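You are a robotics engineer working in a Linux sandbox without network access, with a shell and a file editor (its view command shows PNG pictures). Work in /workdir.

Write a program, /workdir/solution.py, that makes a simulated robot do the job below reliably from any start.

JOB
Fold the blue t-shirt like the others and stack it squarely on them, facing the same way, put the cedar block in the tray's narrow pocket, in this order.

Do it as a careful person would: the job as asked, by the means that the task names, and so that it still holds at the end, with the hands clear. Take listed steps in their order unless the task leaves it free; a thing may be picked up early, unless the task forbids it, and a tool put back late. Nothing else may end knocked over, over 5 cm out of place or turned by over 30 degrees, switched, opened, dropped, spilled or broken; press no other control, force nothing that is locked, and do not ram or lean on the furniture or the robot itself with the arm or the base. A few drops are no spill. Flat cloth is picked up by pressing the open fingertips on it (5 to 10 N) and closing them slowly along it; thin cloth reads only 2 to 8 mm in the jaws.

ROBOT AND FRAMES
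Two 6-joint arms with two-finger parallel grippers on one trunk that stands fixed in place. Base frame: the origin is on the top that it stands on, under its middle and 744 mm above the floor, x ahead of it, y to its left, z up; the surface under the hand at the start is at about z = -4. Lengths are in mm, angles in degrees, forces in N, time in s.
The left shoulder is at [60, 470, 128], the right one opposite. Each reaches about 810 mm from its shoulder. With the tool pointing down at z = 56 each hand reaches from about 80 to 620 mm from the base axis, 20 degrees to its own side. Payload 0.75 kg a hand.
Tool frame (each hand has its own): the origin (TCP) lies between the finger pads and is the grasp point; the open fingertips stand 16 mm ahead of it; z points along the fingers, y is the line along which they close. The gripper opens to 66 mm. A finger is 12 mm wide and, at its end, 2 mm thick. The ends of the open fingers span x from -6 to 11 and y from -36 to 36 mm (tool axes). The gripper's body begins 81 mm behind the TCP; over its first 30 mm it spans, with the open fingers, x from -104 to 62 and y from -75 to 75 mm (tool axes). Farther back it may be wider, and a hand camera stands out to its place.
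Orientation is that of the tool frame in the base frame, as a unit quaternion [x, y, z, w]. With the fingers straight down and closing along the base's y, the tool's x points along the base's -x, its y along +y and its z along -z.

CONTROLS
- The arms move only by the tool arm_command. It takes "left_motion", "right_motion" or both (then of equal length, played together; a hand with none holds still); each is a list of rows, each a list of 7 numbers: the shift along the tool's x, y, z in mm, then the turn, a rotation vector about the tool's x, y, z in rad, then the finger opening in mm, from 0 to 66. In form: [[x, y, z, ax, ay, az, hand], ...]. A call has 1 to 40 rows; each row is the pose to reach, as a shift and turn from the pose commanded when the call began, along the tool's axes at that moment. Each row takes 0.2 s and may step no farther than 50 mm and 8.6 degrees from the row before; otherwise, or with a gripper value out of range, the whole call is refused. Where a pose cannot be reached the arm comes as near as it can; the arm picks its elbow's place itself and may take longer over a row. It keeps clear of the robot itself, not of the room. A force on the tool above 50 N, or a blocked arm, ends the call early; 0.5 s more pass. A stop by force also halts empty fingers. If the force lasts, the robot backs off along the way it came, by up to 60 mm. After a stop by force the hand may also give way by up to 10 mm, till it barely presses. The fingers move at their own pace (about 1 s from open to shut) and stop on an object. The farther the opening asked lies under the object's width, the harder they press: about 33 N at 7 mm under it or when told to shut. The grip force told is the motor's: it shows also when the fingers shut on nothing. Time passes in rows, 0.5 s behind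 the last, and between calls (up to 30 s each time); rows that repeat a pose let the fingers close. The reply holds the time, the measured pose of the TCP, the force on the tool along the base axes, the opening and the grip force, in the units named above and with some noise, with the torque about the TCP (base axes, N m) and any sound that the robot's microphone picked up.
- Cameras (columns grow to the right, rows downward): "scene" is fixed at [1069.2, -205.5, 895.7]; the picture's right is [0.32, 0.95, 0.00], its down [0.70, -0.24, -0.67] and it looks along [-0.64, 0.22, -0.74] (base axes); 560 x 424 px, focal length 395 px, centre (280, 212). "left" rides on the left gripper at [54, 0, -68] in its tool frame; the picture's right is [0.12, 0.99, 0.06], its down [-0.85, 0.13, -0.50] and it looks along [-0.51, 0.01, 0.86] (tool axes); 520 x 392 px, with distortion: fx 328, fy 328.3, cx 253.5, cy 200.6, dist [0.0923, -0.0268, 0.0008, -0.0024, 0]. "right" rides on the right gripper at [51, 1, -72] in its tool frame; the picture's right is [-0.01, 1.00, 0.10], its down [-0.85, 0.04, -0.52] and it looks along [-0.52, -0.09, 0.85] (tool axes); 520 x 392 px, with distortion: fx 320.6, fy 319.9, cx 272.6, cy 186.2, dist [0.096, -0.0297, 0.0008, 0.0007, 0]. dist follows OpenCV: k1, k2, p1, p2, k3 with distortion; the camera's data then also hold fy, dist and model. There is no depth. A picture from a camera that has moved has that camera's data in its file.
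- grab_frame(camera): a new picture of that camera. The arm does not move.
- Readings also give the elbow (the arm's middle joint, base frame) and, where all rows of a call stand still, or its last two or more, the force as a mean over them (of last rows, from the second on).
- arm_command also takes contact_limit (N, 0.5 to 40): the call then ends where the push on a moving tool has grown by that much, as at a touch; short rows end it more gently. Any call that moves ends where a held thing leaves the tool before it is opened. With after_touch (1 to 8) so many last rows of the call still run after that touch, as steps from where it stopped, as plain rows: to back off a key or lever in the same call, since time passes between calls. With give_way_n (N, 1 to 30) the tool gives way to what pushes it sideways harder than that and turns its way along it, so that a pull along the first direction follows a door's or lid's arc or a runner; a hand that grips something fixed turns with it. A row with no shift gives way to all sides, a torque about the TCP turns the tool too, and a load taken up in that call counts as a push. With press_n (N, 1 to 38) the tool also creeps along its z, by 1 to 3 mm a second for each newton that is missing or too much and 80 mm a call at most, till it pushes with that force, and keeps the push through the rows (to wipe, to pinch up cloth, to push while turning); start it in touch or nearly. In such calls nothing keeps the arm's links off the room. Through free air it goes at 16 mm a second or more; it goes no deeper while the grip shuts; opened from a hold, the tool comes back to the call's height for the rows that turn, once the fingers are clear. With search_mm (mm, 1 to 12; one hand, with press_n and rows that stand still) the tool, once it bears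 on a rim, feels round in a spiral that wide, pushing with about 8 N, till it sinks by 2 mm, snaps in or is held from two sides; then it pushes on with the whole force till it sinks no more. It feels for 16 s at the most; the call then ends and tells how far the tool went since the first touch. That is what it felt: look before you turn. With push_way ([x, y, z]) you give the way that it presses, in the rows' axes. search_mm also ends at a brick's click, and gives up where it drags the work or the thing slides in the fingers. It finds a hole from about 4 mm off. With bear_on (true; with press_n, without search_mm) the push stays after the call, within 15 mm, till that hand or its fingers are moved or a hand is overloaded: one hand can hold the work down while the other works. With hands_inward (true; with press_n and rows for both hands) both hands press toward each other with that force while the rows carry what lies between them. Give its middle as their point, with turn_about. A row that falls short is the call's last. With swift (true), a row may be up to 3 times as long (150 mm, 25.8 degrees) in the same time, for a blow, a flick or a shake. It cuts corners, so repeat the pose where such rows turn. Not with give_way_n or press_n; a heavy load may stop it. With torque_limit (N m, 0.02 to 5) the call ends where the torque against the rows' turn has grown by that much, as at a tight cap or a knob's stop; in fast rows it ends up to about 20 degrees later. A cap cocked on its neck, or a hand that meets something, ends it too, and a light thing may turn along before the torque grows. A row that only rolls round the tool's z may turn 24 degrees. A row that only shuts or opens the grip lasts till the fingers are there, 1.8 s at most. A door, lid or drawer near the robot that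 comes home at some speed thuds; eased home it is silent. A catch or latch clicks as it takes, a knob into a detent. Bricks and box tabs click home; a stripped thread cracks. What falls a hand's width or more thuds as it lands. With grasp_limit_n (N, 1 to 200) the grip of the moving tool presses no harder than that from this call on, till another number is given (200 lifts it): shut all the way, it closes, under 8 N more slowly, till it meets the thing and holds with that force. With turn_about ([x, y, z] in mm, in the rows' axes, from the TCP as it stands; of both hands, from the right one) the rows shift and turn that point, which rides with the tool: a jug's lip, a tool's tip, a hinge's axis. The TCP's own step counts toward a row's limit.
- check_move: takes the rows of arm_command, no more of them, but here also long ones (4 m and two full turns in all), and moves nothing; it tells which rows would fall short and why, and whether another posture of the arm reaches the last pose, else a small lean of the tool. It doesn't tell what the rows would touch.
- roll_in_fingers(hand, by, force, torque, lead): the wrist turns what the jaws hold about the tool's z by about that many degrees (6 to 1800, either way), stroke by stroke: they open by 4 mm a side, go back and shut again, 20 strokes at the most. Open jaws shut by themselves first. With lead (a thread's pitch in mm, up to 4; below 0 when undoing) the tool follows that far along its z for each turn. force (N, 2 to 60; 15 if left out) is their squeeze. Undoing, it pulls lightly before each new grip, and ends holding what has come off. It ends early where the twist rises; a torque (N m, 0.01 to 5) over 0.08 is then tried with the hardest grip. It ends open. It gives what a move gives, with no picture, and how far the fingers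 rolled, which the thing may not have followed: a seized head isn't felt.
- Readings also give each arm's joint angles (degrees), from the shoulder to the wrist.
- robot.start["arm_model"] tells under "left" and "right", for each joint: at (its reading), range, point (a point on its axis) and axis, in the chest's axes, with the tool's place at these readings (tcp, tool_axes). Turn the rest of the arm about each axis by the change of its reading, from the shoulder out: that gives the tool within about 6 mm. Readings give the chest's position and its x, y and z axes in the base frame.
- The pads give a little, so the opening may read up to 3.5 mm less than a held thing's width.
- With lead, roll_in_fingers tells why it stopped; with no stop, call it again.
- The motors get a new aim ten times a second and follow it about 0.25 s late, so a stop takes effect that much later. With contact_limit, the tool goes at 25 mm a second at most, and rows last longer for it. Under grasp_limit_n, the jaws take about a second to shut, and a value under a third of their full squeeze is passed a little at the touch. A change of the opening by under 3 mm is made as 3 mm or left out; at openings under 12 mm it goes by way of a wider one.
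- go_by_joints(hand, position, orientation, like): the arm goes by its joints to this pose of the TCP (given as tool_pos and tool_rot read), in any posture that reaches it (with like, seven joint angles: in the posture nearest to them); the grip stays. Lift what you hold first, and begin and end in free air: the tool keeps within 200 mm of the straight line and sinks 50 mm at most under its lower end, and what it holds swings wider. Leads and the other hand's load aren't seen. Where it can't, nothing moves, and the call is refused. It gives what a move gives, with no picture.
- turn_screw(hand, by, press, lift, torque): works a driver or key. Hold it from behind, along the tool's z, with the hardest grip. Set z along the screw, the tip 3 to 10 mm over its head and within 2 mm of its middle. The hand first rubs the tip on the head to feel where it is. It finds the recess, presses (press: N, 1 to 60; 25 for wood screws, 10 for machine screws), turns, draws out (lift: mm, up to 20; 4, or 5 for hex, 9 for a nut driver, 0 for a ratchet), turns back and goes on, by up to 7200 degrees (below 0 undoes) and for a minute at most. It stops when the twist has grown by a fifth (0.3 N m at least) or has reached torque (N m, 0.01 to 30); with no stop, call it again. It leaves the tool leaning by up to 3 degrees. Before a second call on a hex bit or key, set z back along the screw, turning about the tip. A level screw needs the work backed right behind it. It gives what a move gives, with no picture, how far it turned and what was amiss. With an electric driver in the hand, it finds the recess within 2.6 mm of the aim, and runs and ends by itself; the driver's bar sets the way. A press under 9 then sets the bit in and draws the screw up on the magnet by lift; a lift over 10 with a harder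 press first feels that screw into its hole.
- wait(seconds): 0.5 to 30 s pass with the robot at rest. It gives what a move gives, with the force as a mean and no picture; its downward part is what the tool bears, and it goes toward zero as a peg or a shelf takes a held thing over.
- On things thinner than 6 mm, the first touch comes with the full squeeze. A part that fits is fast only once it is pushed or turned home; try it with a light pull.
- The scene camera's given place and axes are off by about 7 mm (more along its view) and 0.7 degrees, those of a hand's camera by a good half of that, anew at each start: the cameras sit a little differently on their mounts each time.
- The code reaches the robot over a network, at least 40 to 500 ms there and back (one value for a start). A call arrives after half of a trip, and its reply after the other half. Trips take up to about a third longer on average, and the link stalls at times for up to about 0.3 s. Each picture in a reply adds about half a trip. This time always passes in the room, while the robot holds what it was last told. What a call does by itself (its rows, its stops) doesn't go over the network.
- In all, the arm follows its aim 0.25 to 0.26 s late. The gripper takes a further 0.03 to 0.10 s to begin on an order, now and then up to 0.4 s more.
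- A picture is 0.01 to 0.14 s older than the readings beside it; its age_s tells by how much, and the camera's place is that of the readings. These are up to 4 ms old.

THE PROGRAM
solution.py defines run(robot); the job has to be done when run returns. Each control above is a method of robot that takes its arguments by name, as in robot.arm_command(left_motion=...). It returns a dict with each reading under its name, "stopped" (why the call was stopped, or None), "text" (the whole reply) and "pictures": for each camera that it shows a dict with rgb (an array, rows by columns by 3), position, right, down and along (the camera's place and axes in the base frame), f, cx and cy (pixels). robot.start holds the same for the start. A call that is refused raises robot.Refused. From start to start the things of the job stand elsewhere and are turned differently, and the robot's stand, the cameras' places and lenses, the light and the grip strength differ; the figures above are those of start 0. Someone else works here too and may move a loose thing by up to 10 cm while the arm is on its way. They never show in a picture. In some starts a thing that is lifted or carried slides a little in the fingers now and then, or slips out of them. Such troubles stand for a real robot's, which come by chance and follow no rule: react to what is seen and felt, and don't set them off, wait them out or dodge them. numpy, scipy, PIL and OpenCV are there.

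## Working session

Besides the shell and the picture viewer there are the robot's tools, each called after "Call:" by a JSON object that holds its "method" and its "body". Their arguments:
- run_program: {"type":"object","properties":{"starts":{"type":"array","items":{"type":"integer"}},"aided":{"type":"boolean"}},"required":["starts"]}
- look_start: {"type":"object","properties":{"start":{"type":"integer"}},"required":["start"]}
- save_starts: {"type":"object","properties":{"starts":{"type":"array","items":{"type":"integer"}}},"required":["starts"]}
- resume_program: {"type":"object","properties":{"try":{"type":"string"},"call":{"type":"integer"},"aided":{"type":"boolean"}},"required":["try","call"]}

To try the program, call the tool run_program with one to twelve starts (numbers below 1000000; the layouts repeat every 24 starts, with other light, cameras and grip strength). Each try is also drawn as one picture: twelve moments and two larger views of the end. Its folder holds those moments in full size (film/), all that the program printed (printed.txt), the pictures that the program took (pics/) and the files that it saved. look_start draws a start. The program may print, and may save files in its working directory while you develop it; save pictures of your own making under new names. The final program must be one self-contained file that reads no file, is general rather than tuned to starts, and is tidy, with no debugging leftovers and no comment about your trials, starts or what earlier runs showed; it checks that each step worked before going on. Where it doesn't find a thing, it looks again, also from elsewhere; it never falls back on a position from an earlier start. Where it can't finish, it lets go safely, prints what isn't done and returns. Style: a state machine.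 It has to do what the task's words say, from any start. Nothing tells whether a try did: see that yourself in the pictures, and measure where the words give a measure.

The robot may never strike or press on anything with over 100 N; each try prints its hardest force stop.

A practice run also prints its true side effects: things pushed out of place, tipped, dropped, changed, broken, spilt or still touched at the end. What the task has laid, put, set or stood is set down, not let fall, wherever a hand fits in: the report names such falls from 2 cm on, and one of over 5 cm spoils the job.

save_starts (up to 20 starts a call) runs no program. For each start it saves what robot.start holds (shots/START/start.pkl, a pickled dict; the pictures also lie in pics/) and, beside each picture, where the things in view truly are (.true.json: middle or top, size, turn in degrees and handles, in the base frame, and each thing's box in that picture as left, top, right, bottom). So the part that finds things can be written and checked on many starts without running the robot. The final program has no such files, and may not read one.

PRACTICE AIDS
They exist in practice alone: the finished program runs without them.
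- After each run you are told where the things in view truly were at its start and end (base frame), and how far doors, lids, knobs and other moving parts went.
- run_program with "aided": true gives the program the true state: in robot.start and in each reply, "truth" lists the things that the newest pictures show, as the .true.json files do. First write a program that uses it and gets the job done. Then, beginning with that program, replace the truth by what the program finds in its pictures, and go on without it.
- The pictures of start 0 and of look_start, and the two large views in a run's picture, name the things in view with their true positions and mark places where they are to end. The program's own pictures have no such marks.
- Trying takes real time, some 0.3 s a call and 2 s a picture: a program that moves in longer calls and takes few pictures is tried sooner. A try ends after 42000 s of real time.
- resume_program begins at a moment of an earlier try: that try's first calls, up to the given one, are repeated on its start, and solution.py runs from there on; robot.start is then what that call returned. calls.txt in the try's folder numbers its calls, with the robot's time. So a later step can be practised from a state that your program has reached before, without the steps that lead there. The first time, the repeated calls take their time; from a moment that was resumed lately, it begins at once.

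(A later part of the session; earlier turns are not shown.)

View /workdir/tmp/v.png

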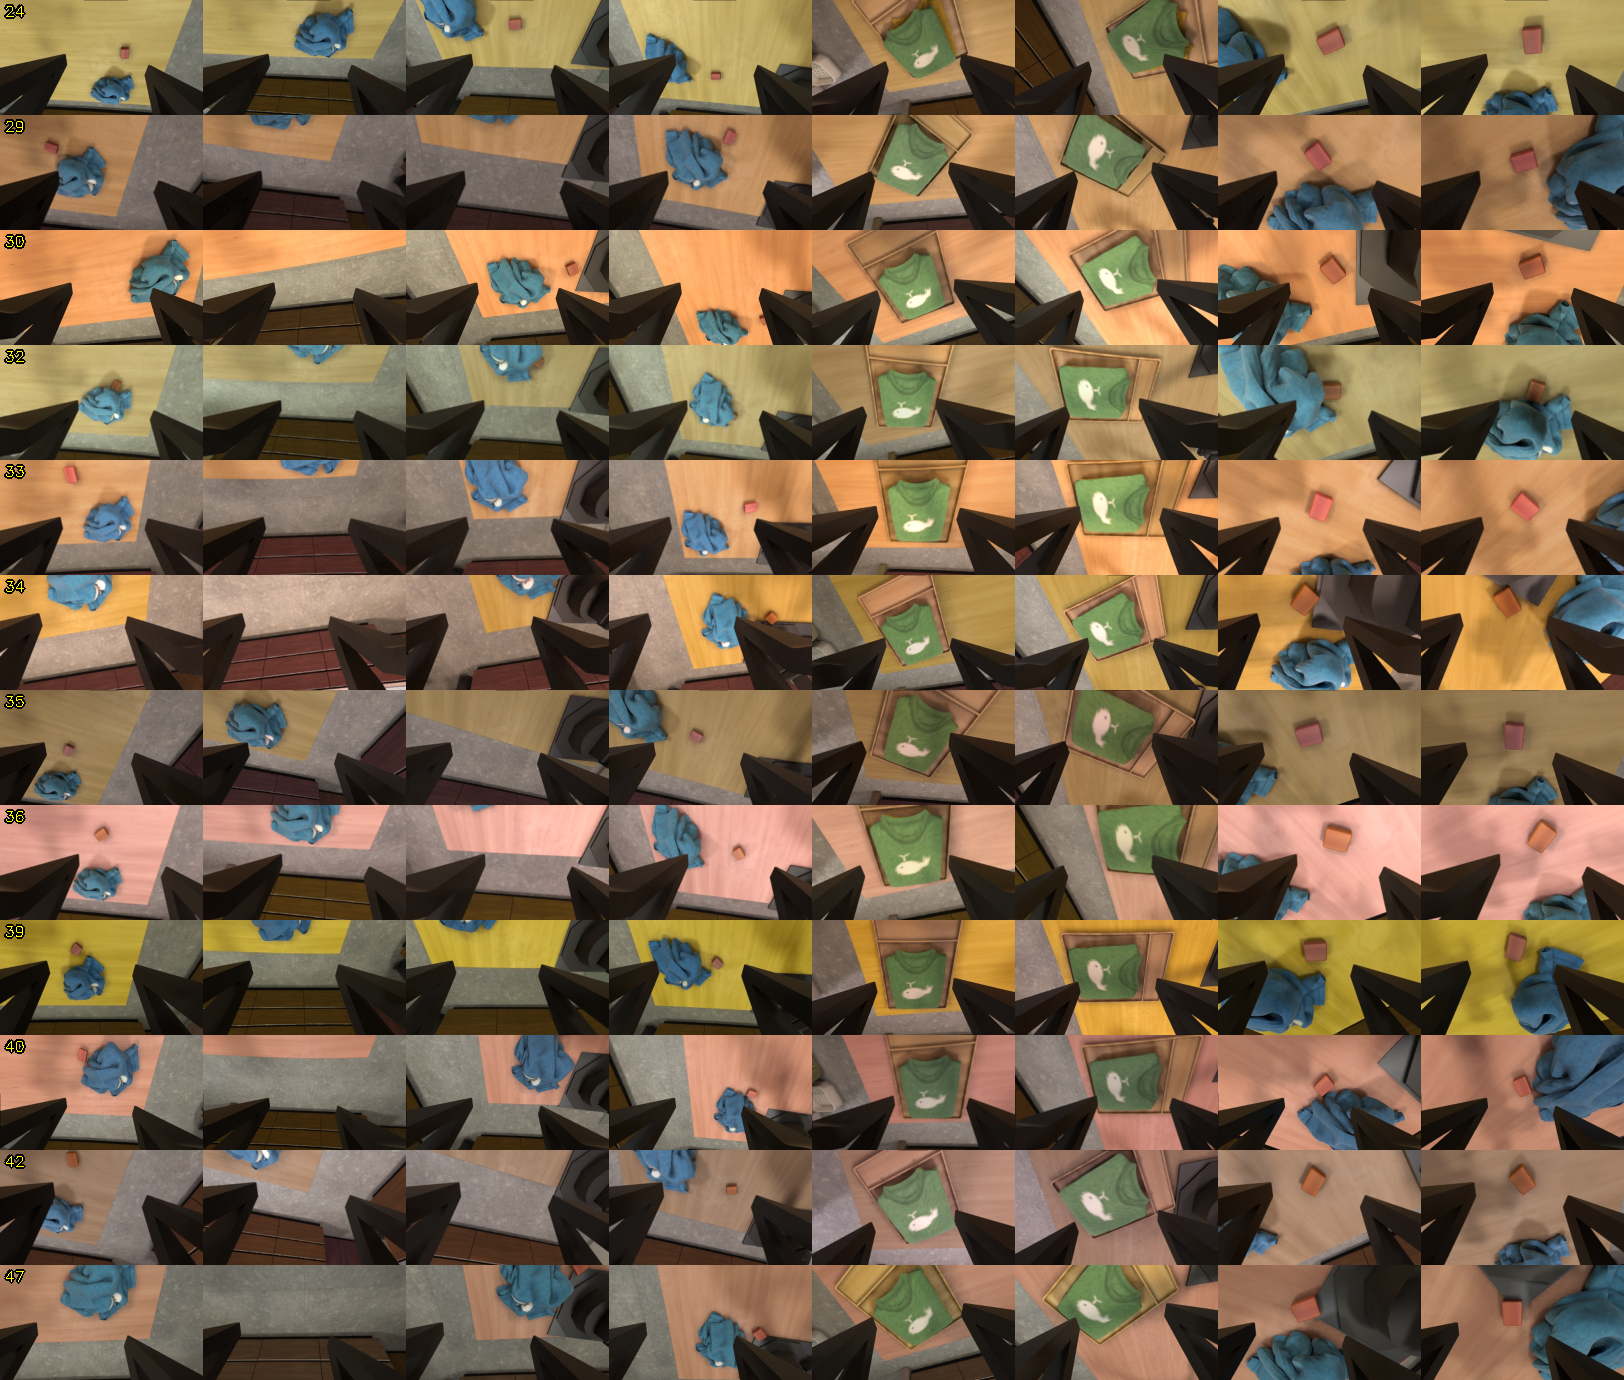

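```bash
cd /workdir && ls && ls src dev && wc -l src/* && cat src/a_geom.py src/b_motion.py
```

```text
dev
pics
runs
shots
solution.py
src
start0
tmp
dev:
ba.py
ba2.py
build.py
core.py
crops.py
e1.py
e2.py
e3.py
e4.py
e5.py
e6.py
e7.py
e8.py
fake.py
harness.py
kin.py
lib0.py
piles.py
sheet.py
show.sh
steps.py
tops.py
vis.py
x1.py
x2.py
x3.py
x4.py
x5.py
x6.py

src:
a_geom.py
b_motion.py
c_sight.py
d_shapes.py
h_hands.py
   93 src/a_geom.py
  188 src/b_motion.py
  203 src/c_sight.py
  111 src/d_shapes.py
   59 src/h_hands.py
  654 total
from dataclasses import dataclass, field, replace

import cv2
import numpy as np
from scipy import ndimage
from scipy.optimize import least_squares, minimize
from scipy.spatial.transform import Rotation

SIDES = ("left", "right")
SIGN = {"left": 1.0, "right": -1.0}


class Trouble(Exception):
    """A step did not go as it should."""


# ---------------------------------------------------------------- geometry

UPPER_ARM, FOREARM, HAND, FINGERTIP = 305.94, 300.0, 199.7, 16.0
ELBOW_BEND = np.radians(11.31)
WRIST_REACH = 580.0
WRIST_FOLD = 116.0


def unit(v):
    v = np.asarray(v, float)
    return v / np.maximum(np.linalg.norm(v, axis=-1, keepdims=True), 1e-9)


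def length(v):
    return float(np.linalg.norm(v))


def heading(v):
    return float(np.degrees(np.arctan2(v[1], v[0])))


def toward(angle):
    return np.array([np.cos(np.radians(angle)), np.sin(np.radians(angle))])


def left_of(v):
    return np.array([-v[1], v[0]])


def wrap(angle, middle=0.0, period=360.0):
    return (angle - middle + period / 2) % period + middle - period / 2


def at(xy, z):
    return np.array([xy[0], xy[1], z], float)


def turn(degrees):
    return Rotation.from_rotvec(np.radians(degrees)).as_matrix()


def shoulder(side):
    return np.array([60.0, 470.0 * SIGN[side], 128.0])


def tool_axes(yaw, lean=(0.0, 0.0)):
    """Fingers down and turned by yaw, then pointed aside by lean (degrees along x and y)."""
    return turn([lean[1], -lean[0], 0.0]) @ turn([0.0, 0.0, yaw]) @ np.diag([-1.0, 1.0, -1.0])


def joints_of(side, tcp, axes):
    wrist = tcp - HAND * axes[:, 2] - shoulder(side)
    swing = np.arctan2(wrist[1], wrist[0])
    cosine = np.clip((wrist @ wrist - UPPER_ARM**2 - FOREARM**2) / (2 * UPPER_ARM * FOREARM), -1, 1)
    elbow = np.arccos(cosine)
    pitch = (np.arctan2(np.hypot(*wrist[:2]), wrist[2])
             - np.arctan2(FOREARM * np.sin(elbow), UPPER_ARM + FOREARM * cosine))
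    m = Rotation.from_euler("ZY", [swing, pitch + elbow]).as_matrix().T @ axes
    return np.degrees([swing, pitch - ELBOW_BEND, elbow + ELBOW_BEND, np.arctan2(m[1, 2], m[0, 2]),
                       np.arccos(np.clip(m[2, 2], -1, 1)), np.arctan2(m[2, 1], -m[2, 0])])


def pose_of(side, joints):
    """The TCP and the tool's axes for one set of joint angles, or for a stack of them."""
    q = np.moveaxis(np.radians(joints), -1, 0)
    upper = Rotation.from_euler("ZY", np.stack([q[0], q[1] + ELBOW_BEND], -1)).as_matrix()
    fore = Rotation.from_euler("ZY", np.stack([q[0], q[1] + q[2]], -1)).as_matrix()
    axes = fore @ Rotation.from_euler("ZYZ", np.stack(q[3:], -1)).as_matrix()
    return shoulder(side) + UPPER_ARM * upper[..., 2] + FOREARM * fore[..., 2] + HAND * axes[..., 2], axes


def reaches(side, tip, axes):
    tcp = tip - FINGERTIP * axes[:, 2]
    return (length(tcp - HAND * axes[:, 2] - shoulder(side)) <= WRIST_REACH
            and joints_of(side, tcp, axes)[4] <= WRIST_FOLD)


# ---------------------------------------------------------------- the arms

JOINT_FRICTION = np.array([0.25, 0.52, 0.6, 0.35, 0.2, 0.4])


@dataclass(frozen=True)
class Pose:
    """Where the fingertips truly are to be, how the tool is turned, and the opening."""
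    tip: np.ndarray
    yaw: float
    grip: float
    lean: np.ndarray = field(default_factory=lambda: np.zeros(2))

    def but(self, **changes):
        return replace(self, **changes)

    def shifted(self, xy=(0.0, 0.0), z=0.0):
        return self.but(tip=self.tip + at(xy, z))

    def blend(self, other, part):
        return Pose(*(a + (b - a) * part for a, b in zip(vars(self).values(), vars(other).values())))


class Arm:
    """One arm: what it was told, what it reads, and how its readings err."""

    def __init__(self, side, reply):
        self.side = side
        self.error = np.zeros(15)
        self.slip = np.zeros(6)
        self.hidden = self.wood = None
        self.read(reply)
        self.restart(self.opening)

    def read(self, reply):
        self.tcp = np.array(reply[self.side + "_tool_pos"], float)
        self.axes = Rotation.from_quat(reply[self.side + "_tool_rot"]).as_matrix()
        self.joints = joints_of(self.side, self.tcp, self.axes)
        self.opening = reply[self.side + "_grip_width"]
        self.squeeze = reply[self.side + "_grasp_force"]

    def misreading(self, joints, error=None):
        """True less read joint angles: fixed offsets and the links' flex."""
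        error = self.error if error is None else error
        q = np.moveaxis(np.radians(joints), -1, 0)
        zero = np.zeros_like(q[0])
        reach = 0.6 * (np.sin(q[1] + ELBOW_BEND) + np.sin(q[1] + q[2]))
        return error[:6] + np.stack([zero, error[6] * reach, zero, error[7] * np.sin(q[3]),
                                     error[8] * np.sin(q[1] + q[2] + q[4]), zero], -1)

    def lag(self, joints):
        """Read less commanded joint angles: sag and friction."""
        upper, fore = np.sin(np.radians(joints[1]) + ELBOW_BEND), np.sin(np.radians(joints[1] + joints[2]))
        return np.array([0.0, 0.65 * (upper + fore), 0.72 * fore, 0.0, 0.0, 0.0]) - JOINT_FRICTION * self.slip

    @property
    def tip(self):
        tcp, axes = pose_of(self.side, self.joints + self.misreading(self.joints))
        return tcp + FINGERTIP * axes[:, 2]

    def restart(self, grip):
        """Takes the pose that is read as the one that was meant."""
        axes = pose_of(self.side, self.joints + self.misreading(self.joints))[1]
        lean = unit(axes[:2, 2]) * np.degrees(np.arccos(np.clip(-axes[2, 2], -1, 1)))
        yaw = heading(-(turn([-lean[1], lean[0], 0.0]) @ axes)[:2, 0])
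        self.pose = Pose(self.tip, wrap(yaw, self.joints[0]), grip, lean)
        self.aim = self.joints
        self.command = pose_of(self.side, self.joints - self.lag(self.joints))

    def reachable(self, pose):
        """The pose, leaned away from the shoulder as far as it takes to reach it."""
        outward = unit((pose.tip - shoulder(self.side))[:2])
        for extra in range(85):
            if reaches(self.side, pose.tip, tool_axes(pose.yaw, pose.lean + extra * outward)):
                return pose.but(lean=pose.lean + extra * outward)
        raise Trouble(f"the {self.side} hand cannot reach {np.round(pose.tip)}")

    def command_for(self, pose):
        """The command that brings the fingertips to pose, coming from the one before."""
        axes = tool_axes(pose.yaw, pose.lean)
        joints = joints_of(self.side, pose.tip - FINGERTIP * axes[:, 2], axes)
        joints = joints - self.misreading(joints)
        self.slip = np.clip(self.slip + np.clip(wrap(joints - self.aim) / 0.6, -1, 1), -1, 1)
        self.aim = joints
        return pose_of(self.side, joints - self.lag(joints))

    def level(self, tip, yaw, grip, slant=0.0):
        """The pose at tip with both fingertips equally high that comes nearest to yaw and to the lean slant."""
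        choices = [(swing, lean) for swing in range(-60, 61, 5) for lean in range(-34, 51, 2)]
        for swing, lean in sorted(choices, key=lambda c: np.hypot(1.5 * c[0], c[1] - slant)):
            pose = Pose(tip, yaw + swing, grip, lean * toward(yaw + swing))
            if reaches(self.side, tip + [0, 0, 30], tool_axes(pose.yaw, pose.lean)):
                return pose
        raise Trouble(f"the {self.side} hand cannot reach {np.round(tip)}")


class Rig:
    """Both arms and the cameras."""

    def __init__(self, robot):
        self.robot = robot
        self.arms = {side: Arm(side, robot.start) for side in SIDES}
        self.left, self.right = self.arms.values()
        self.table = -4.0

    def spot(self, xy, height=0.0):
        return at(xy, self.table + height)

    def look(self, camera):
        return View(self.robot.grab_frame(camera=camera)["pictures"][camera], self.arms.get(camera))

    def swing(self, side, pose):
        """Takes a hand through free air to pose by its joints, with the elbow up."""
        arm = self.arms[side]
        pose = arm.reachable(pose.but(grip=arm.pose.grip))
        place, axes = arm.command_for(pose)
        like = np.insert(arm.aim * [-SIGN[side], 1, 1, -SIGN[side], 1, -SIGN[side]], 2, 0.0)
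        reply = self.robot.go_by_joints(hand=side, position=place.tolist(), like=like.tolist(),
                                        orientation=Rotation.from_matrix(axes).as_quat().tolist())
        arm.read(reply)
        if reply["stopped"]:
            arm.restart(pose.grip)
            raise Trouble(f"a move ended early: {reply['stopped']}")
        arm.pose, arm.command = pose, (place, axes)

    def move(self, ways, pace=42.0, trim=True, **options):
        """Moves the hands together through their lists of poses, pace mm a row at most."""
        rows = {side: [] for side in ways}
        for goals in zip(*ways.values()):
            legs = {side: (self.arms[side].pose, self.arms[side].reachable(goal)) for side, goal in zip(ways, goals)}
            count = int(np.ceil(max(max(length(b.tip - a.tip) / pace, 1.0,
                                        np.hypot(b.yaw - a.yaw, length(b.lean - a.lean)) / 7.5)
                                    for a, b in legs.values())))
            for k in range(1, count + 1):
                self._extend(rows, {side: self.arms[side].reachable(a.blend(b, k / count))
                                    for side, (a, b) in legs.items()})
        count = len(next(iter(rows.values())))
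        for first in range(0, count, 40):
            reply = self._send({side: r[first:first + 40] for side, r in rows.items()}, options)
            if reply["stopped"]:
                return reply
        for arm in (self.arms[side] for side in ways):
            place, axes = arm.command
            if "press_n" in options:
                creep = axes[:, 2] * ((arm.tcp - place) @ axes[:, 2] + 1.0)
                arm.command = place + creep, axes
                arm.pose = arm.pose.but(tip=arm.pose.tip + creep)
            elif trim:
                arm.command = place + 0.7 * np.clip(arm.tip - arm.pose.tip, -12, 12), axes
        return reply

    def _extend(self, rows, poses):
        """Adds the rows that lead to poses, each within the robot's step limits."""
        steps = {}
        for side, pose in poses.items():
            arm = self.arms[side]
            place, axes = rows[side][-1][:2] if rows[side] else arm.command
            new_place, new_axes = arm.command_for(pose)
            twist = np.degrees(Rotation.from_matrix(axes.T @ new_axes).as_rotvec())
            steps[side] = place, axes, new_place - place, twist
            arm.pose = pose
        count = 1 + int(max(max(length(shift) / 49.5, length(twist) / 8.5) for _, _, shift, twist in steps.values()))
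        for side, (place, axes, shift, twist) in steps.items():
            rows[side] += [(place + shift * k / count, axes @ turn(twist * k / count), poses[side].grip)
                           for k in range(1, count + 1)]

    def _send(self, rows, options):
        motions = {}
        for side, way in rows.items():
            place, axes = self.arms[side].command
            motions[side + "_motion"] = [
                [*map(float, axes.T @ (p - place)), *map(float, Rotation.from_matrix(axes.T @ a).as_rotvec()),
                 float(np.clip(grip, 0, 66))] for p, a, grip in way]
        reply = self.robot.arm_command(**motions, **options)
        short = "out of reach" in reply["text"]
        for arm in self.arms.values():
            arm.read(reply)
        for side, way in rows.items():
            arm = self.arms[side]
            if reply["stopped"] or short:
                arm.restart(0.0 if arm.squeeze > 5 else arm.opening)
            else:
                arm.command = way[-1][:2]
        if short or (reply["stopped"] and "contact_limit" not in options):
            raise Trouble(f"a move ended early: {reply['stopped'] or 'out of reach'}")
        return reply
```

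```bash
cd /workdir && cat src/c_sight.py src/d_shapes.py src/h_hands.py
```

```text
# ---------------------------------------------------------------- the cameras

class Grid:
    """A raster over the table: rows run along x, columns along y."""

    def __init__(self, low, high, cell):
        self.low, self.cell = np.array(low, float), cell
        self.xy = np.stack(np.meshgrid(*(np.arange(a, b, cell) for a, b in zip(low, high)), indexing="ij"), -1)

    def index(self, xy):
        return (np.asarray(xy) - self.low) / self.cell

    def place(self, index):
        return self.low + np.asarray(index) * self.cell

    def sample(self, image, xy):
        return ndimage.map_coordinates(np.asarray(image, np.float32), np.moveaxis(self.index(xy), -1, 0),
                                       order=1, mode="nearest")


class View:
    """A picture and the place that it was taken from."""

    def __init__(self, picture, arm=None):
        self.rgb = np.asarray(picture["rgb"], np.float32)
        self.lens = np.array([[picture["f"], 0, picture["cx"] - 0.5],
                              [0, picture.get("fy", picture["f"]), picture["cy"] - 0.5], [0, 0, 1]])
        self.distortion = np.array(picture.get("dist", np.zeros(5)), float)
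        u, _, v = np.linalg.svd(np.stack([picture["right"], picture["down"], picture["along"]], 1))
        self.position, self.axes = np.array(picture["position"], float), u @ v
        self.arm = arm
        if arm:
            self.joints = arm.joints
            self.mount = arm.axes.T @ (self.position - arm.tcp), arm.axes.T @ self.axes
            self.position, self.axes = camera_pose(arm, self.joints, self.mount, arm.error)

    def rays(self, pixels):
        """Directions of pixels (column, row) in the camera's own axes."""
        flat = cv2.undistortPoints(np.asarray(pixels, float).reshape(-1, 1, 2), self.lens, self.distortion)
        return unit(np.c_[flat.reshape(-1, 2), np.ones(len(flat))])

    def on_plane(self, pixels, z):
        rays = self.rays(pixels) @ self.axes.T
        return self.position[:2] + rays[:, :2] * (z - self.position[2]) / np.minimum(rays[:, 2:], -0.05)

    def pixels(self, points):
        local = (points - self.position) @ self.axes
        depth = np.maximum(local[..., 2], 1e-3)
        x, y = local[..., 0] / depth, local[..., 1] / depth
        k1, k2, p1, p2, k3 = self.distortion
        r2 = np.minimum(x * x + y * y, 1.6)
        gain = 1 + r2 * (k1 + r2 * (k2 + r2 * k3))
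        bent = np.stack([x * gain + 2 * p1 * x * y + p2 * (r2 + 2 * x * x),
                         y * gain + 2 * p2 * x * y + p1 * (r2 + 2 * y * y)], -1)
        return np.where((r2 < 1.6)[..., None], bent * self.lens.diagonal()[:2] + self.lens[:2, 2], -1e4)

    def from_above(self, grid, z, *images):
        """The images, which match the picture, as they would lie on the plane at height z."""
        where = self.pixels(np.dstack([grid.xy, np.full(grid.xy.shape[:2], z)])).astype(np.float32)
        return [cv2.remap(np.asarray(image, np.float32), where, None, cv2.INTER_LINEAR) for image in images]


def camera_mount(mount, error):
    return mount[0] + error[12:15], turn(error[9:12]) @ mount[1]


def camera_pose(arm, joints, mount, error):
    tcp, axes = pose_of(arm.side, joints + arm.misreading(joints, error))
    place, own_axes = camera_mount(mount, error)
    return tcp + np.einsum("...ij,...j->...i", axes, place), axes @ own_axes


def blur(image, sigma):
    return cv2.GaussianBlur(np.asarray(image, np.float32), (0, 0), sigma)


def disc(radius):
    return cv2.getStructuringElement(cv2.MORPH_ELLIPSE, (2 * int(radius) + 1,) * 2)


def grown(mask, radius):
    return cv2.dilate(mask.astype(np.uint8), disc(radius)) > 0


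def shrunk(mask, radius):
    return cv2.erode(mask.astype(np.uint8), disc(radius)) > 0


def tint(rgb, sigma=0.8):
    """Red and blue over green as logarithms, which shade leaves nearly alone, and the brightness."""
    soft = blur(rgb, sigma)
    logs = np.log(soft + 6.0)
    return logs[..., [0, 2]] - logs[..., 1:2], soft.max(2)


# ---------------------------------------------------------------- calibration

ERROR_SPREAD = np.array([1.0, 0.8, 0.8, 2.5, 2.5, 2.5, 0.4, 0.4, 0.4, 0.35, 0.35, 0.35, 4.0, 4.0, 4.0])
FINGER_CORNERS = np.array([[7.0, -33.3, 16.5], [7.0, 33.3, 16.5]])


def finger_corners(views):
    """Rays to the open fingers' inner corners, which keep their place in a hand's pictures."""
    view = views[0]
    bright = blur(np.percentile([v.rgb.max(2) for v in views], 80, axis=0), 1.0)
    view.arm.hidden = grown(bright < 0.5 * np.percentile(bright, 80), 5)
    place, axes = camera_mount(view.mount, view.arm.error)
    corners = []
    for corner in FINGER_CORNERS:
        local = (np.array([corner, corner + [0.0, -np.sign(corner[1]), 3.0]]) - place) @ axes
        guess, beyond = view.pixels(view.position + local @ view.axes.T)
        origin = np.maximum(guess.astype(int) - 45, 0)
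        window = bright[origin[1]:origin[1] + 90, origin[0]:origin[0] + 90]
        dark = np.argwhere(window < np.percentile(window, [1, 80]).mean())[:, ::-1] + origin
        corners.append(dark[np.argsort(dark @ (beyond - guess))[-3:]].mean(0))
    return view.rays(corners)


def grain_map(view, grid, z):
    """The bare table's grain as seen from above, and where it was seen."""
    colour, bright = tint(view.rgb, 1.5)
    bare = shrunk((np.linalg.norm(colour - view.arm.wood, axis=2) < 0.16) & (bright > 0.55 * np.percentile(bright, 80)), 5)
    grey, seen = view.from_above(grid, z, blur(np.log(view.rgb.mean(2) + 6.0), 0.7), bare)
    seen = (seen > 0.99) & (np.linalg.norm(grid.xy - view.position[:2], axis=2) < 1.2 * (view.position[2] - z))
    grain = blur((grey - blur(grey * seen, 3.5) / (blur(seen, 3.5) + 1e-3)) * seen, 0.6) * seen
    return (grain / np.sqrt(blur(grain**2, 14) / (blur(seen, 14) + 1e-3) + 1e-6)).astype(np.float32), seen


def grain_matches(maps, grid, search):
    """Patches that two maps share: both maps' numbers, both places, and how sharp the match is."""
    half, reach = 24, int(search / grid.cell)
    cover = [cv2.blur(seen.astype(np.float32), (2 * half + 1,) * 2, borderType=cv2.BORDER_CONSTANT) for _, seen in maps]
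    padded = [np.pad(grain, half + reach) for grain, _ in maps]
    matches = []
    for i in range(len(maps)):
        for j in range(i):
            shared = np.argwhere((np.minimum(cover[i], cover[j]) > 0.75)[::30, ::30]) * 30
            for r, c in shared[::1 + len(shared) // 10]:
                patch = padded[i][r + reach:r + reach + 2 * half + 1, c + reach:c + reach + 2 * half + 1]
                area = padded[j][r:r + 2 * (half + reach) + 1, c:c + 2 * (half + reach) + 1]
                fit = cv2.matchTemplate(area, patch, cv2.TM_CCORR_NORMED)
                a, b = np.unravel_index(fit.argmax(), fit.shape)
                if fit[a, b] < 0.35 or not (0 < a < 2 * reach and 0 < b < 2 * reach):
                    continue
                p = fit[a - 1:a + 2, b - 1:b + 2]
                cross = (p[0, 2] + p[2, 0] - p[0, 0] - p[2, 2]) / 4
                curve = np.array([[2 * p[1, 1] - p[0, 1] - p[2, 1], cross], [cross, 2 * p[1, 1] - p[1, 0] - p[1, 2]]])
                if np.linalg.det(curve) > 1e-6:
                    fine = np.clip(np.linalg.solve(curve, [p[2, 1] - p[0, 1], p[1, 2] - p[1, 0]]) / 2, -1, 1)
                    matches.append((i, j, grid.place([r, c]), grid.place(fine + [r + a - reach, c + b - reach]),
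                                    np.linalg.cholesky(curve / np.trace(curve)).T))
    return matches


def calibrate(rig, views):
    """Finds the arms' misreadings and the table's height that make all views of the grain agree."""
    grid = Grid((40, -420), (640, 420), 2.0)
    groups = [[view for view in views if view.arm is arm] for arm in rig.arms.values()]
    views = groups[0] + groups[1]
    joints = [np.array([view.joints for view in group]) for group in groups]
    mounts = [[np.array(part) for part in zip(*(view.mount for view in group))] for group in groups]
    corners = [finger_corners(group) for group in groups]
    for group in groups:
        group[0].arm.wood = np.median([tint(view.rgb)[0][20:130, 160:360] for view in group], axis=(0, 1, 2))

    def unpack(x):
        errors = x[:-1].reshape(2, -1) * ERROR_SPREAD
        poses = [camera_pose(*args) for args in zip(rig.arms.values(), joints, mounts, errors)]
        return errors, *(np.concatenate(part) for part in zip(*poses)), -4.0 + 6.0 * x[-1]

    def gaps(x):
        _, places, axes, z = unpack(x)
        ends = []
        for index, rays in sights:
            rays = np.einsum("nij,nj->ni", axes[index], rays)
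            ends.append(places[index, :2] + rays[:, :2] * (z - places[index, 2:]) / rays[:, 2:])
        return np.einsum("nij,nj->ni", sharpness, ends[0] - ends[1])

    def misfit(x, scale):
        gap = gaps(x)
        parts = [x, 0.5 * (gap / np.sqrt(1 + (gap**2).sum(1, keepdims=True) / scale**2)).ravel()]
        for group, rays, error in zip(groups, corners, unpack(x)[0]):
            place, axes = camera_mount(group[0].mount, error)
            parts.append(250.0 * (unit((FINGER_CORNERS - place) @ axes) - rays).ravel())
        return np.concatenate(parts)

    x = np.r_[np.concatenate([arm.error / ERROR_SPREAD for arm in rig.arms.values()]), (rig.table + 4.0) / 6.0]
    for search, scales in ((70, (25.0, 6.0)), (20, (5.0, 2.0)), (8, (1.2,))):
        matches = grain_matches([grain_map(view, grid, rig.table) for view in views], grid, search)
        if len(matches) < 30:
            raise Trouble("the cameras saw too little of the table")
        first, second, here, there, sharpness = map(np.array, zip(*matches))
        _, places, axes, z = unpack(x)
        sights = [(index, np.einsum("nji,nj->ni", axes[index], np.c_[xy, np.full(len(xy), z)] - places[index]))
                  for index, xy in ((first, here), (second, there))]
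        for scale in scales:
            x = least_squares(misfit, x, args=(scale,), max_nfev=20).x
        (rig.left.error, rig.right.error), places, axes, rig.table = unpack(x)
        for view, position, own_axes in zip(views, places, axes):
            view.position, view.axes = position, own_axes
    return float(np.median(np.linalg.norm(gaps(x), axis=1)))


# ---------------------------------------------------------------- outlines on the table

class Outline:
    """The footprint of a thing on a grid, with its rim as evenly spaced points, anticlockwise."""

    def __init__(self, grid, mask):
        self.grid, self.mask = grid, mask
        self.points = grid.xy[mask]
        self.middle = self.points.mean(0)
        self.area = len(self.points) * grid.cell**2
        rim = max(cv2.findContours(mask.astype(np.uint8), cv2.RETR_EXTERNAL, cv2.CHAIN_APPROX_NONE)[0], key=len)
        rim = ndimage.gaussian_filter1d(grid.place(rim[:, 0, ::-1]), 1.5, axis=0, mode="wrap")
        run = np.r_[0, np.cumsum(np.linalg.norm(np.diff(rim, axis=0), axis=1))]
        self.rim = np.stack([np.interp(np.arange(run[-1]), run, c) for c in rim.T], 1)
        self.depths = (ndimage.distance_transform_edt(mask) - ndimage.distance_transform_edt(~mask)) * grid.cell

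    def depth(self, xy):
        """How far inside the outline points lie."""
        return self.grid.sample(self.depths, np.atleast_2d(xy))

    def farthest(self, angle):
        return self.rim[np.argmax(self.rim @ toward(angle))]

    def inward(self, corner):
        """The direction that leads from a corner into the thing."""
        return unit(self.points[np.linalg.norm(self.points - corner, axis=1) < 35].mean(0) - corner)

    def edge(self, start, way):
        """Where a line from start along way leaves the outline."""
        line = start + np.arange(600.0)[:, None] * way
        return line[np.argmax(self.depth(line) < 0)]


def largest_part(mask):
    labels, count = ndimage.label(mask)
    if not count:
        return mask
    return ndimage.binary_fill_holes(labels == 1 + np.bincount(labels.ravel())[1:].argmax())


def cloth_votes(view, likeness):
    """+1 on the cloth whose colour scores highest, print included, -1 on the table, 0 on all else."""
    colour, bright = tint(view.rgb)
    clear = ~view.arm.hidden & (bright > 0.1 * np.percentile(bright, 85))
    score = ndimage.minimum_filter(np.where(clear, likeness(colour[..., 0], colour[..., 1]), -9.0), 5)
    best = np.percentile(score, 99.3)
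    if best < 0:
        return np.zeros_like(bright)
    own = np.median(colour[score > best - 0.1], axis=0)
    share = (colour - view.arm.wood) @ (own - view.arm.wood) / length(own - view.arm.wood)**2
    cloth = grown(shrunk(clear & (np.linalg.norm(colour - own, axis=2) < 0.2), 1), 1)
    labels, count = ndimage.label(grown(shrunk((share > 0.22) & ~cloth & ~view.arm.hidden, 2), 2))
    for label in np.unique(labels[grown(cloth, 2)])[1:]:
        part = labels == label
        if cloth[grown(part, 2) & ~part & ~view.arm.hidden].mean() > 0.4:
            cloth |= part
    cloth |= grown(cloth, 3) & (share > 0.5)
    return np.where(view.arm.hidden, 0.0, np.where(cloth, 1.0, -1.0 * (clear & (share < 0.22))))


def blue(red, blue):
    return blue - red - 0.22


def find_shirt(rig, views):
    grid = Grid((0, -330), (800, 760), 1.5)
    votes = np.array([view.from_above(grid, rig.table + 4.0, cloth_votes(view, blue))[0] for view in views])
    seen = votes.max(0) > 0.3
    mask = largest_part(grown(shrunk(shrunk(grown(seen & (votes.min(0) > -0.6), 2), 2), 1), 1))
    if mask.sum() * grid.cell**2 < 9000:
        raise Trouble("the blue shirt is not in sight")
    return Outline(grid, mask)




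def shift_seen(rig, view, outline, xy):
    """How far a close view shows the shirt round xy to lie from its outline."""
    grid, reach = Grid(xy - 75, xy + 75, 1.5), 12
    votes = view.from_above(grid, rig.table + 4.0, cloth_votes(view, blue))[0]
    votes = (votes * np.exp(-((grid.xy - xy)**2).sum(2) / (2 * 28.0**2)))[reach:-reach, reach:-reach]
    expected = np.clip(outline.depth(grid.xy) / 2.0, -1, 1)
    fit = cv2.matchTemplate(expected, votes.astype(np.float32), cv2.TM_CCORR) / (np.abs(votes).sum() + 1.0)
    shifts = (reach - np.moveaxis(np.indices(fit.shape), 0, -1)) * grid.cell
    best = np.unravel_index((fit - 0.003 * np.linalg.norm(shifts, axis=2)).argmax(), fit.shape)
    if fit[best] < 0.5:
        raise Trouble("the shirt does not lie where it was seen")
    return shifts[best]


class Body:
    """The shirt's own axes, from the straight edge (hem or fold) that lies opposite the heading."""

    def __init__(self, outline, angle):
        self.outline = outline
        for _ in range(2):
            self.corners = {side: outline.farthest(angle + 135 * SIGN[side]) for side in SIDES}
            angle = heading(self.corners["left"] - self.corners["right"]) - 90
        self.angle, self.along, self.across = wrap(angle), toward(angle), toward(angle + 90)
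        self.width = length(self.corners["left"] - self.corners["right"])
        self.origin = (self.corners["left"] + self.corners["right"]) / 2
        ends = [outline.edge(self.point(60, aside), -self.along) for aside in np.linspace(-0.35, 0.35, 9) * self.width]
        offsets = (ends - self.origin) @ self.along
        self.origin, self.waviness = self.point(offsets.mean()), np.ptp(offsets)

    def point(self, ahead, aside=0.0):
        return self.origin + ahead * self.along + aside * self.across

    def sides(self, ahead):
        """Both side edges, that far from the straight edge."""
        return {side: self.outline.edge(self.point(ahead), SIGN[side] * self.across) for side in SIDES}


# ---------------------------------------------------------------- handling

WIDE = 66.0


def own_side(rig, side, tip, yaw, lean=(0.0, 0.0)):
    """An open hand's pose, given for the left hand and mirrored for the right."""
    mirror = np.array([1.0, SIGN[side]])
    return Pose(rig.spot(mirror * tip[:2], tip[2]), yaw * SIGN[side], WIDE, mirror * lean)


def rest(rig, *sides):
    rig.move({side: [own_side(rig, side, (330, 440, 260), -20)] for side in sides})


def look_from_both_sides(rig, middle):
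    views = []
    for aside in (135, 250):
        rig.move({side: [own_side(rig, side, (0, aside, 290), -90, (0, -3)).shifted(middle)] for side in SIDES})
        views += [rig.look(side) for side in SIDES]
    return views


def look_round(rig, side, middle, height, yaws):
    views = []
    for yaw in yaws:
        rig.move({side: [Pose(rig.spot(middle - 90 * toward(yaw), height), yaw, WIDE)]})
        views.append(rig.look(side))
    return views


def pinch(rig, outline, spots, opening=36.0, slant=0.0, press=6.0):
    """Takes up the cloth at spots, a place and a yaw for each hand, after a close look at them."""
    low = {side: rig.arms[side].level(rig.spot(xy, 11), yaw, WIDE, slant) for side, (xy, yaw) in spots.items()}
    rig.move({side: [pose.shifted(z=130), pose.shifted(z=45)] for side, pose in low.items()})
    low = {side: pose.shifted(shift_seen(rig, rig.look(side), outline, pose.tip[:2])).but(grip=opening)
           for side, pose in low.items()}
    rig.move({side: [pose.shifted(z=40), pose.shifted(z=30), pose.shifted(z=20)] for side, pose in low.items()})
    rig.move({side: [pose] for side, pose in low.items()}, pace=15)
    rig.move({side: [pose] * 5 + [pose.but(grip=0.0)] for side, pose in low.items()}, press_n=press)
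    for side in spots:
        if rig.arms[side].opening < 1.0:
            raise Trouble(f"the {side} hand did not catch the cloth")


def carry(rig, path, span):
    """Takes the cloth between both hands along a path of (middle, height, heading) and lets go at its end."""
    ways = {}
    for side in SIDES:
        way = [Pose(rig.spot(middle + SIGN[side] * span / 2 * toward(angle + 90), height), angle - 90 * SIGN[side], 0.0)
               for middle, height, angle in path]
        ways[side] = way + [way[-1].but(grip=36.0), way[-1].but(grip=36.0).shifted(z=80)]
    rig.move(ways, pace=44, trim=False)


def hand_span(rig):
    return length(rig.left.tip - rig.right.tip)
```

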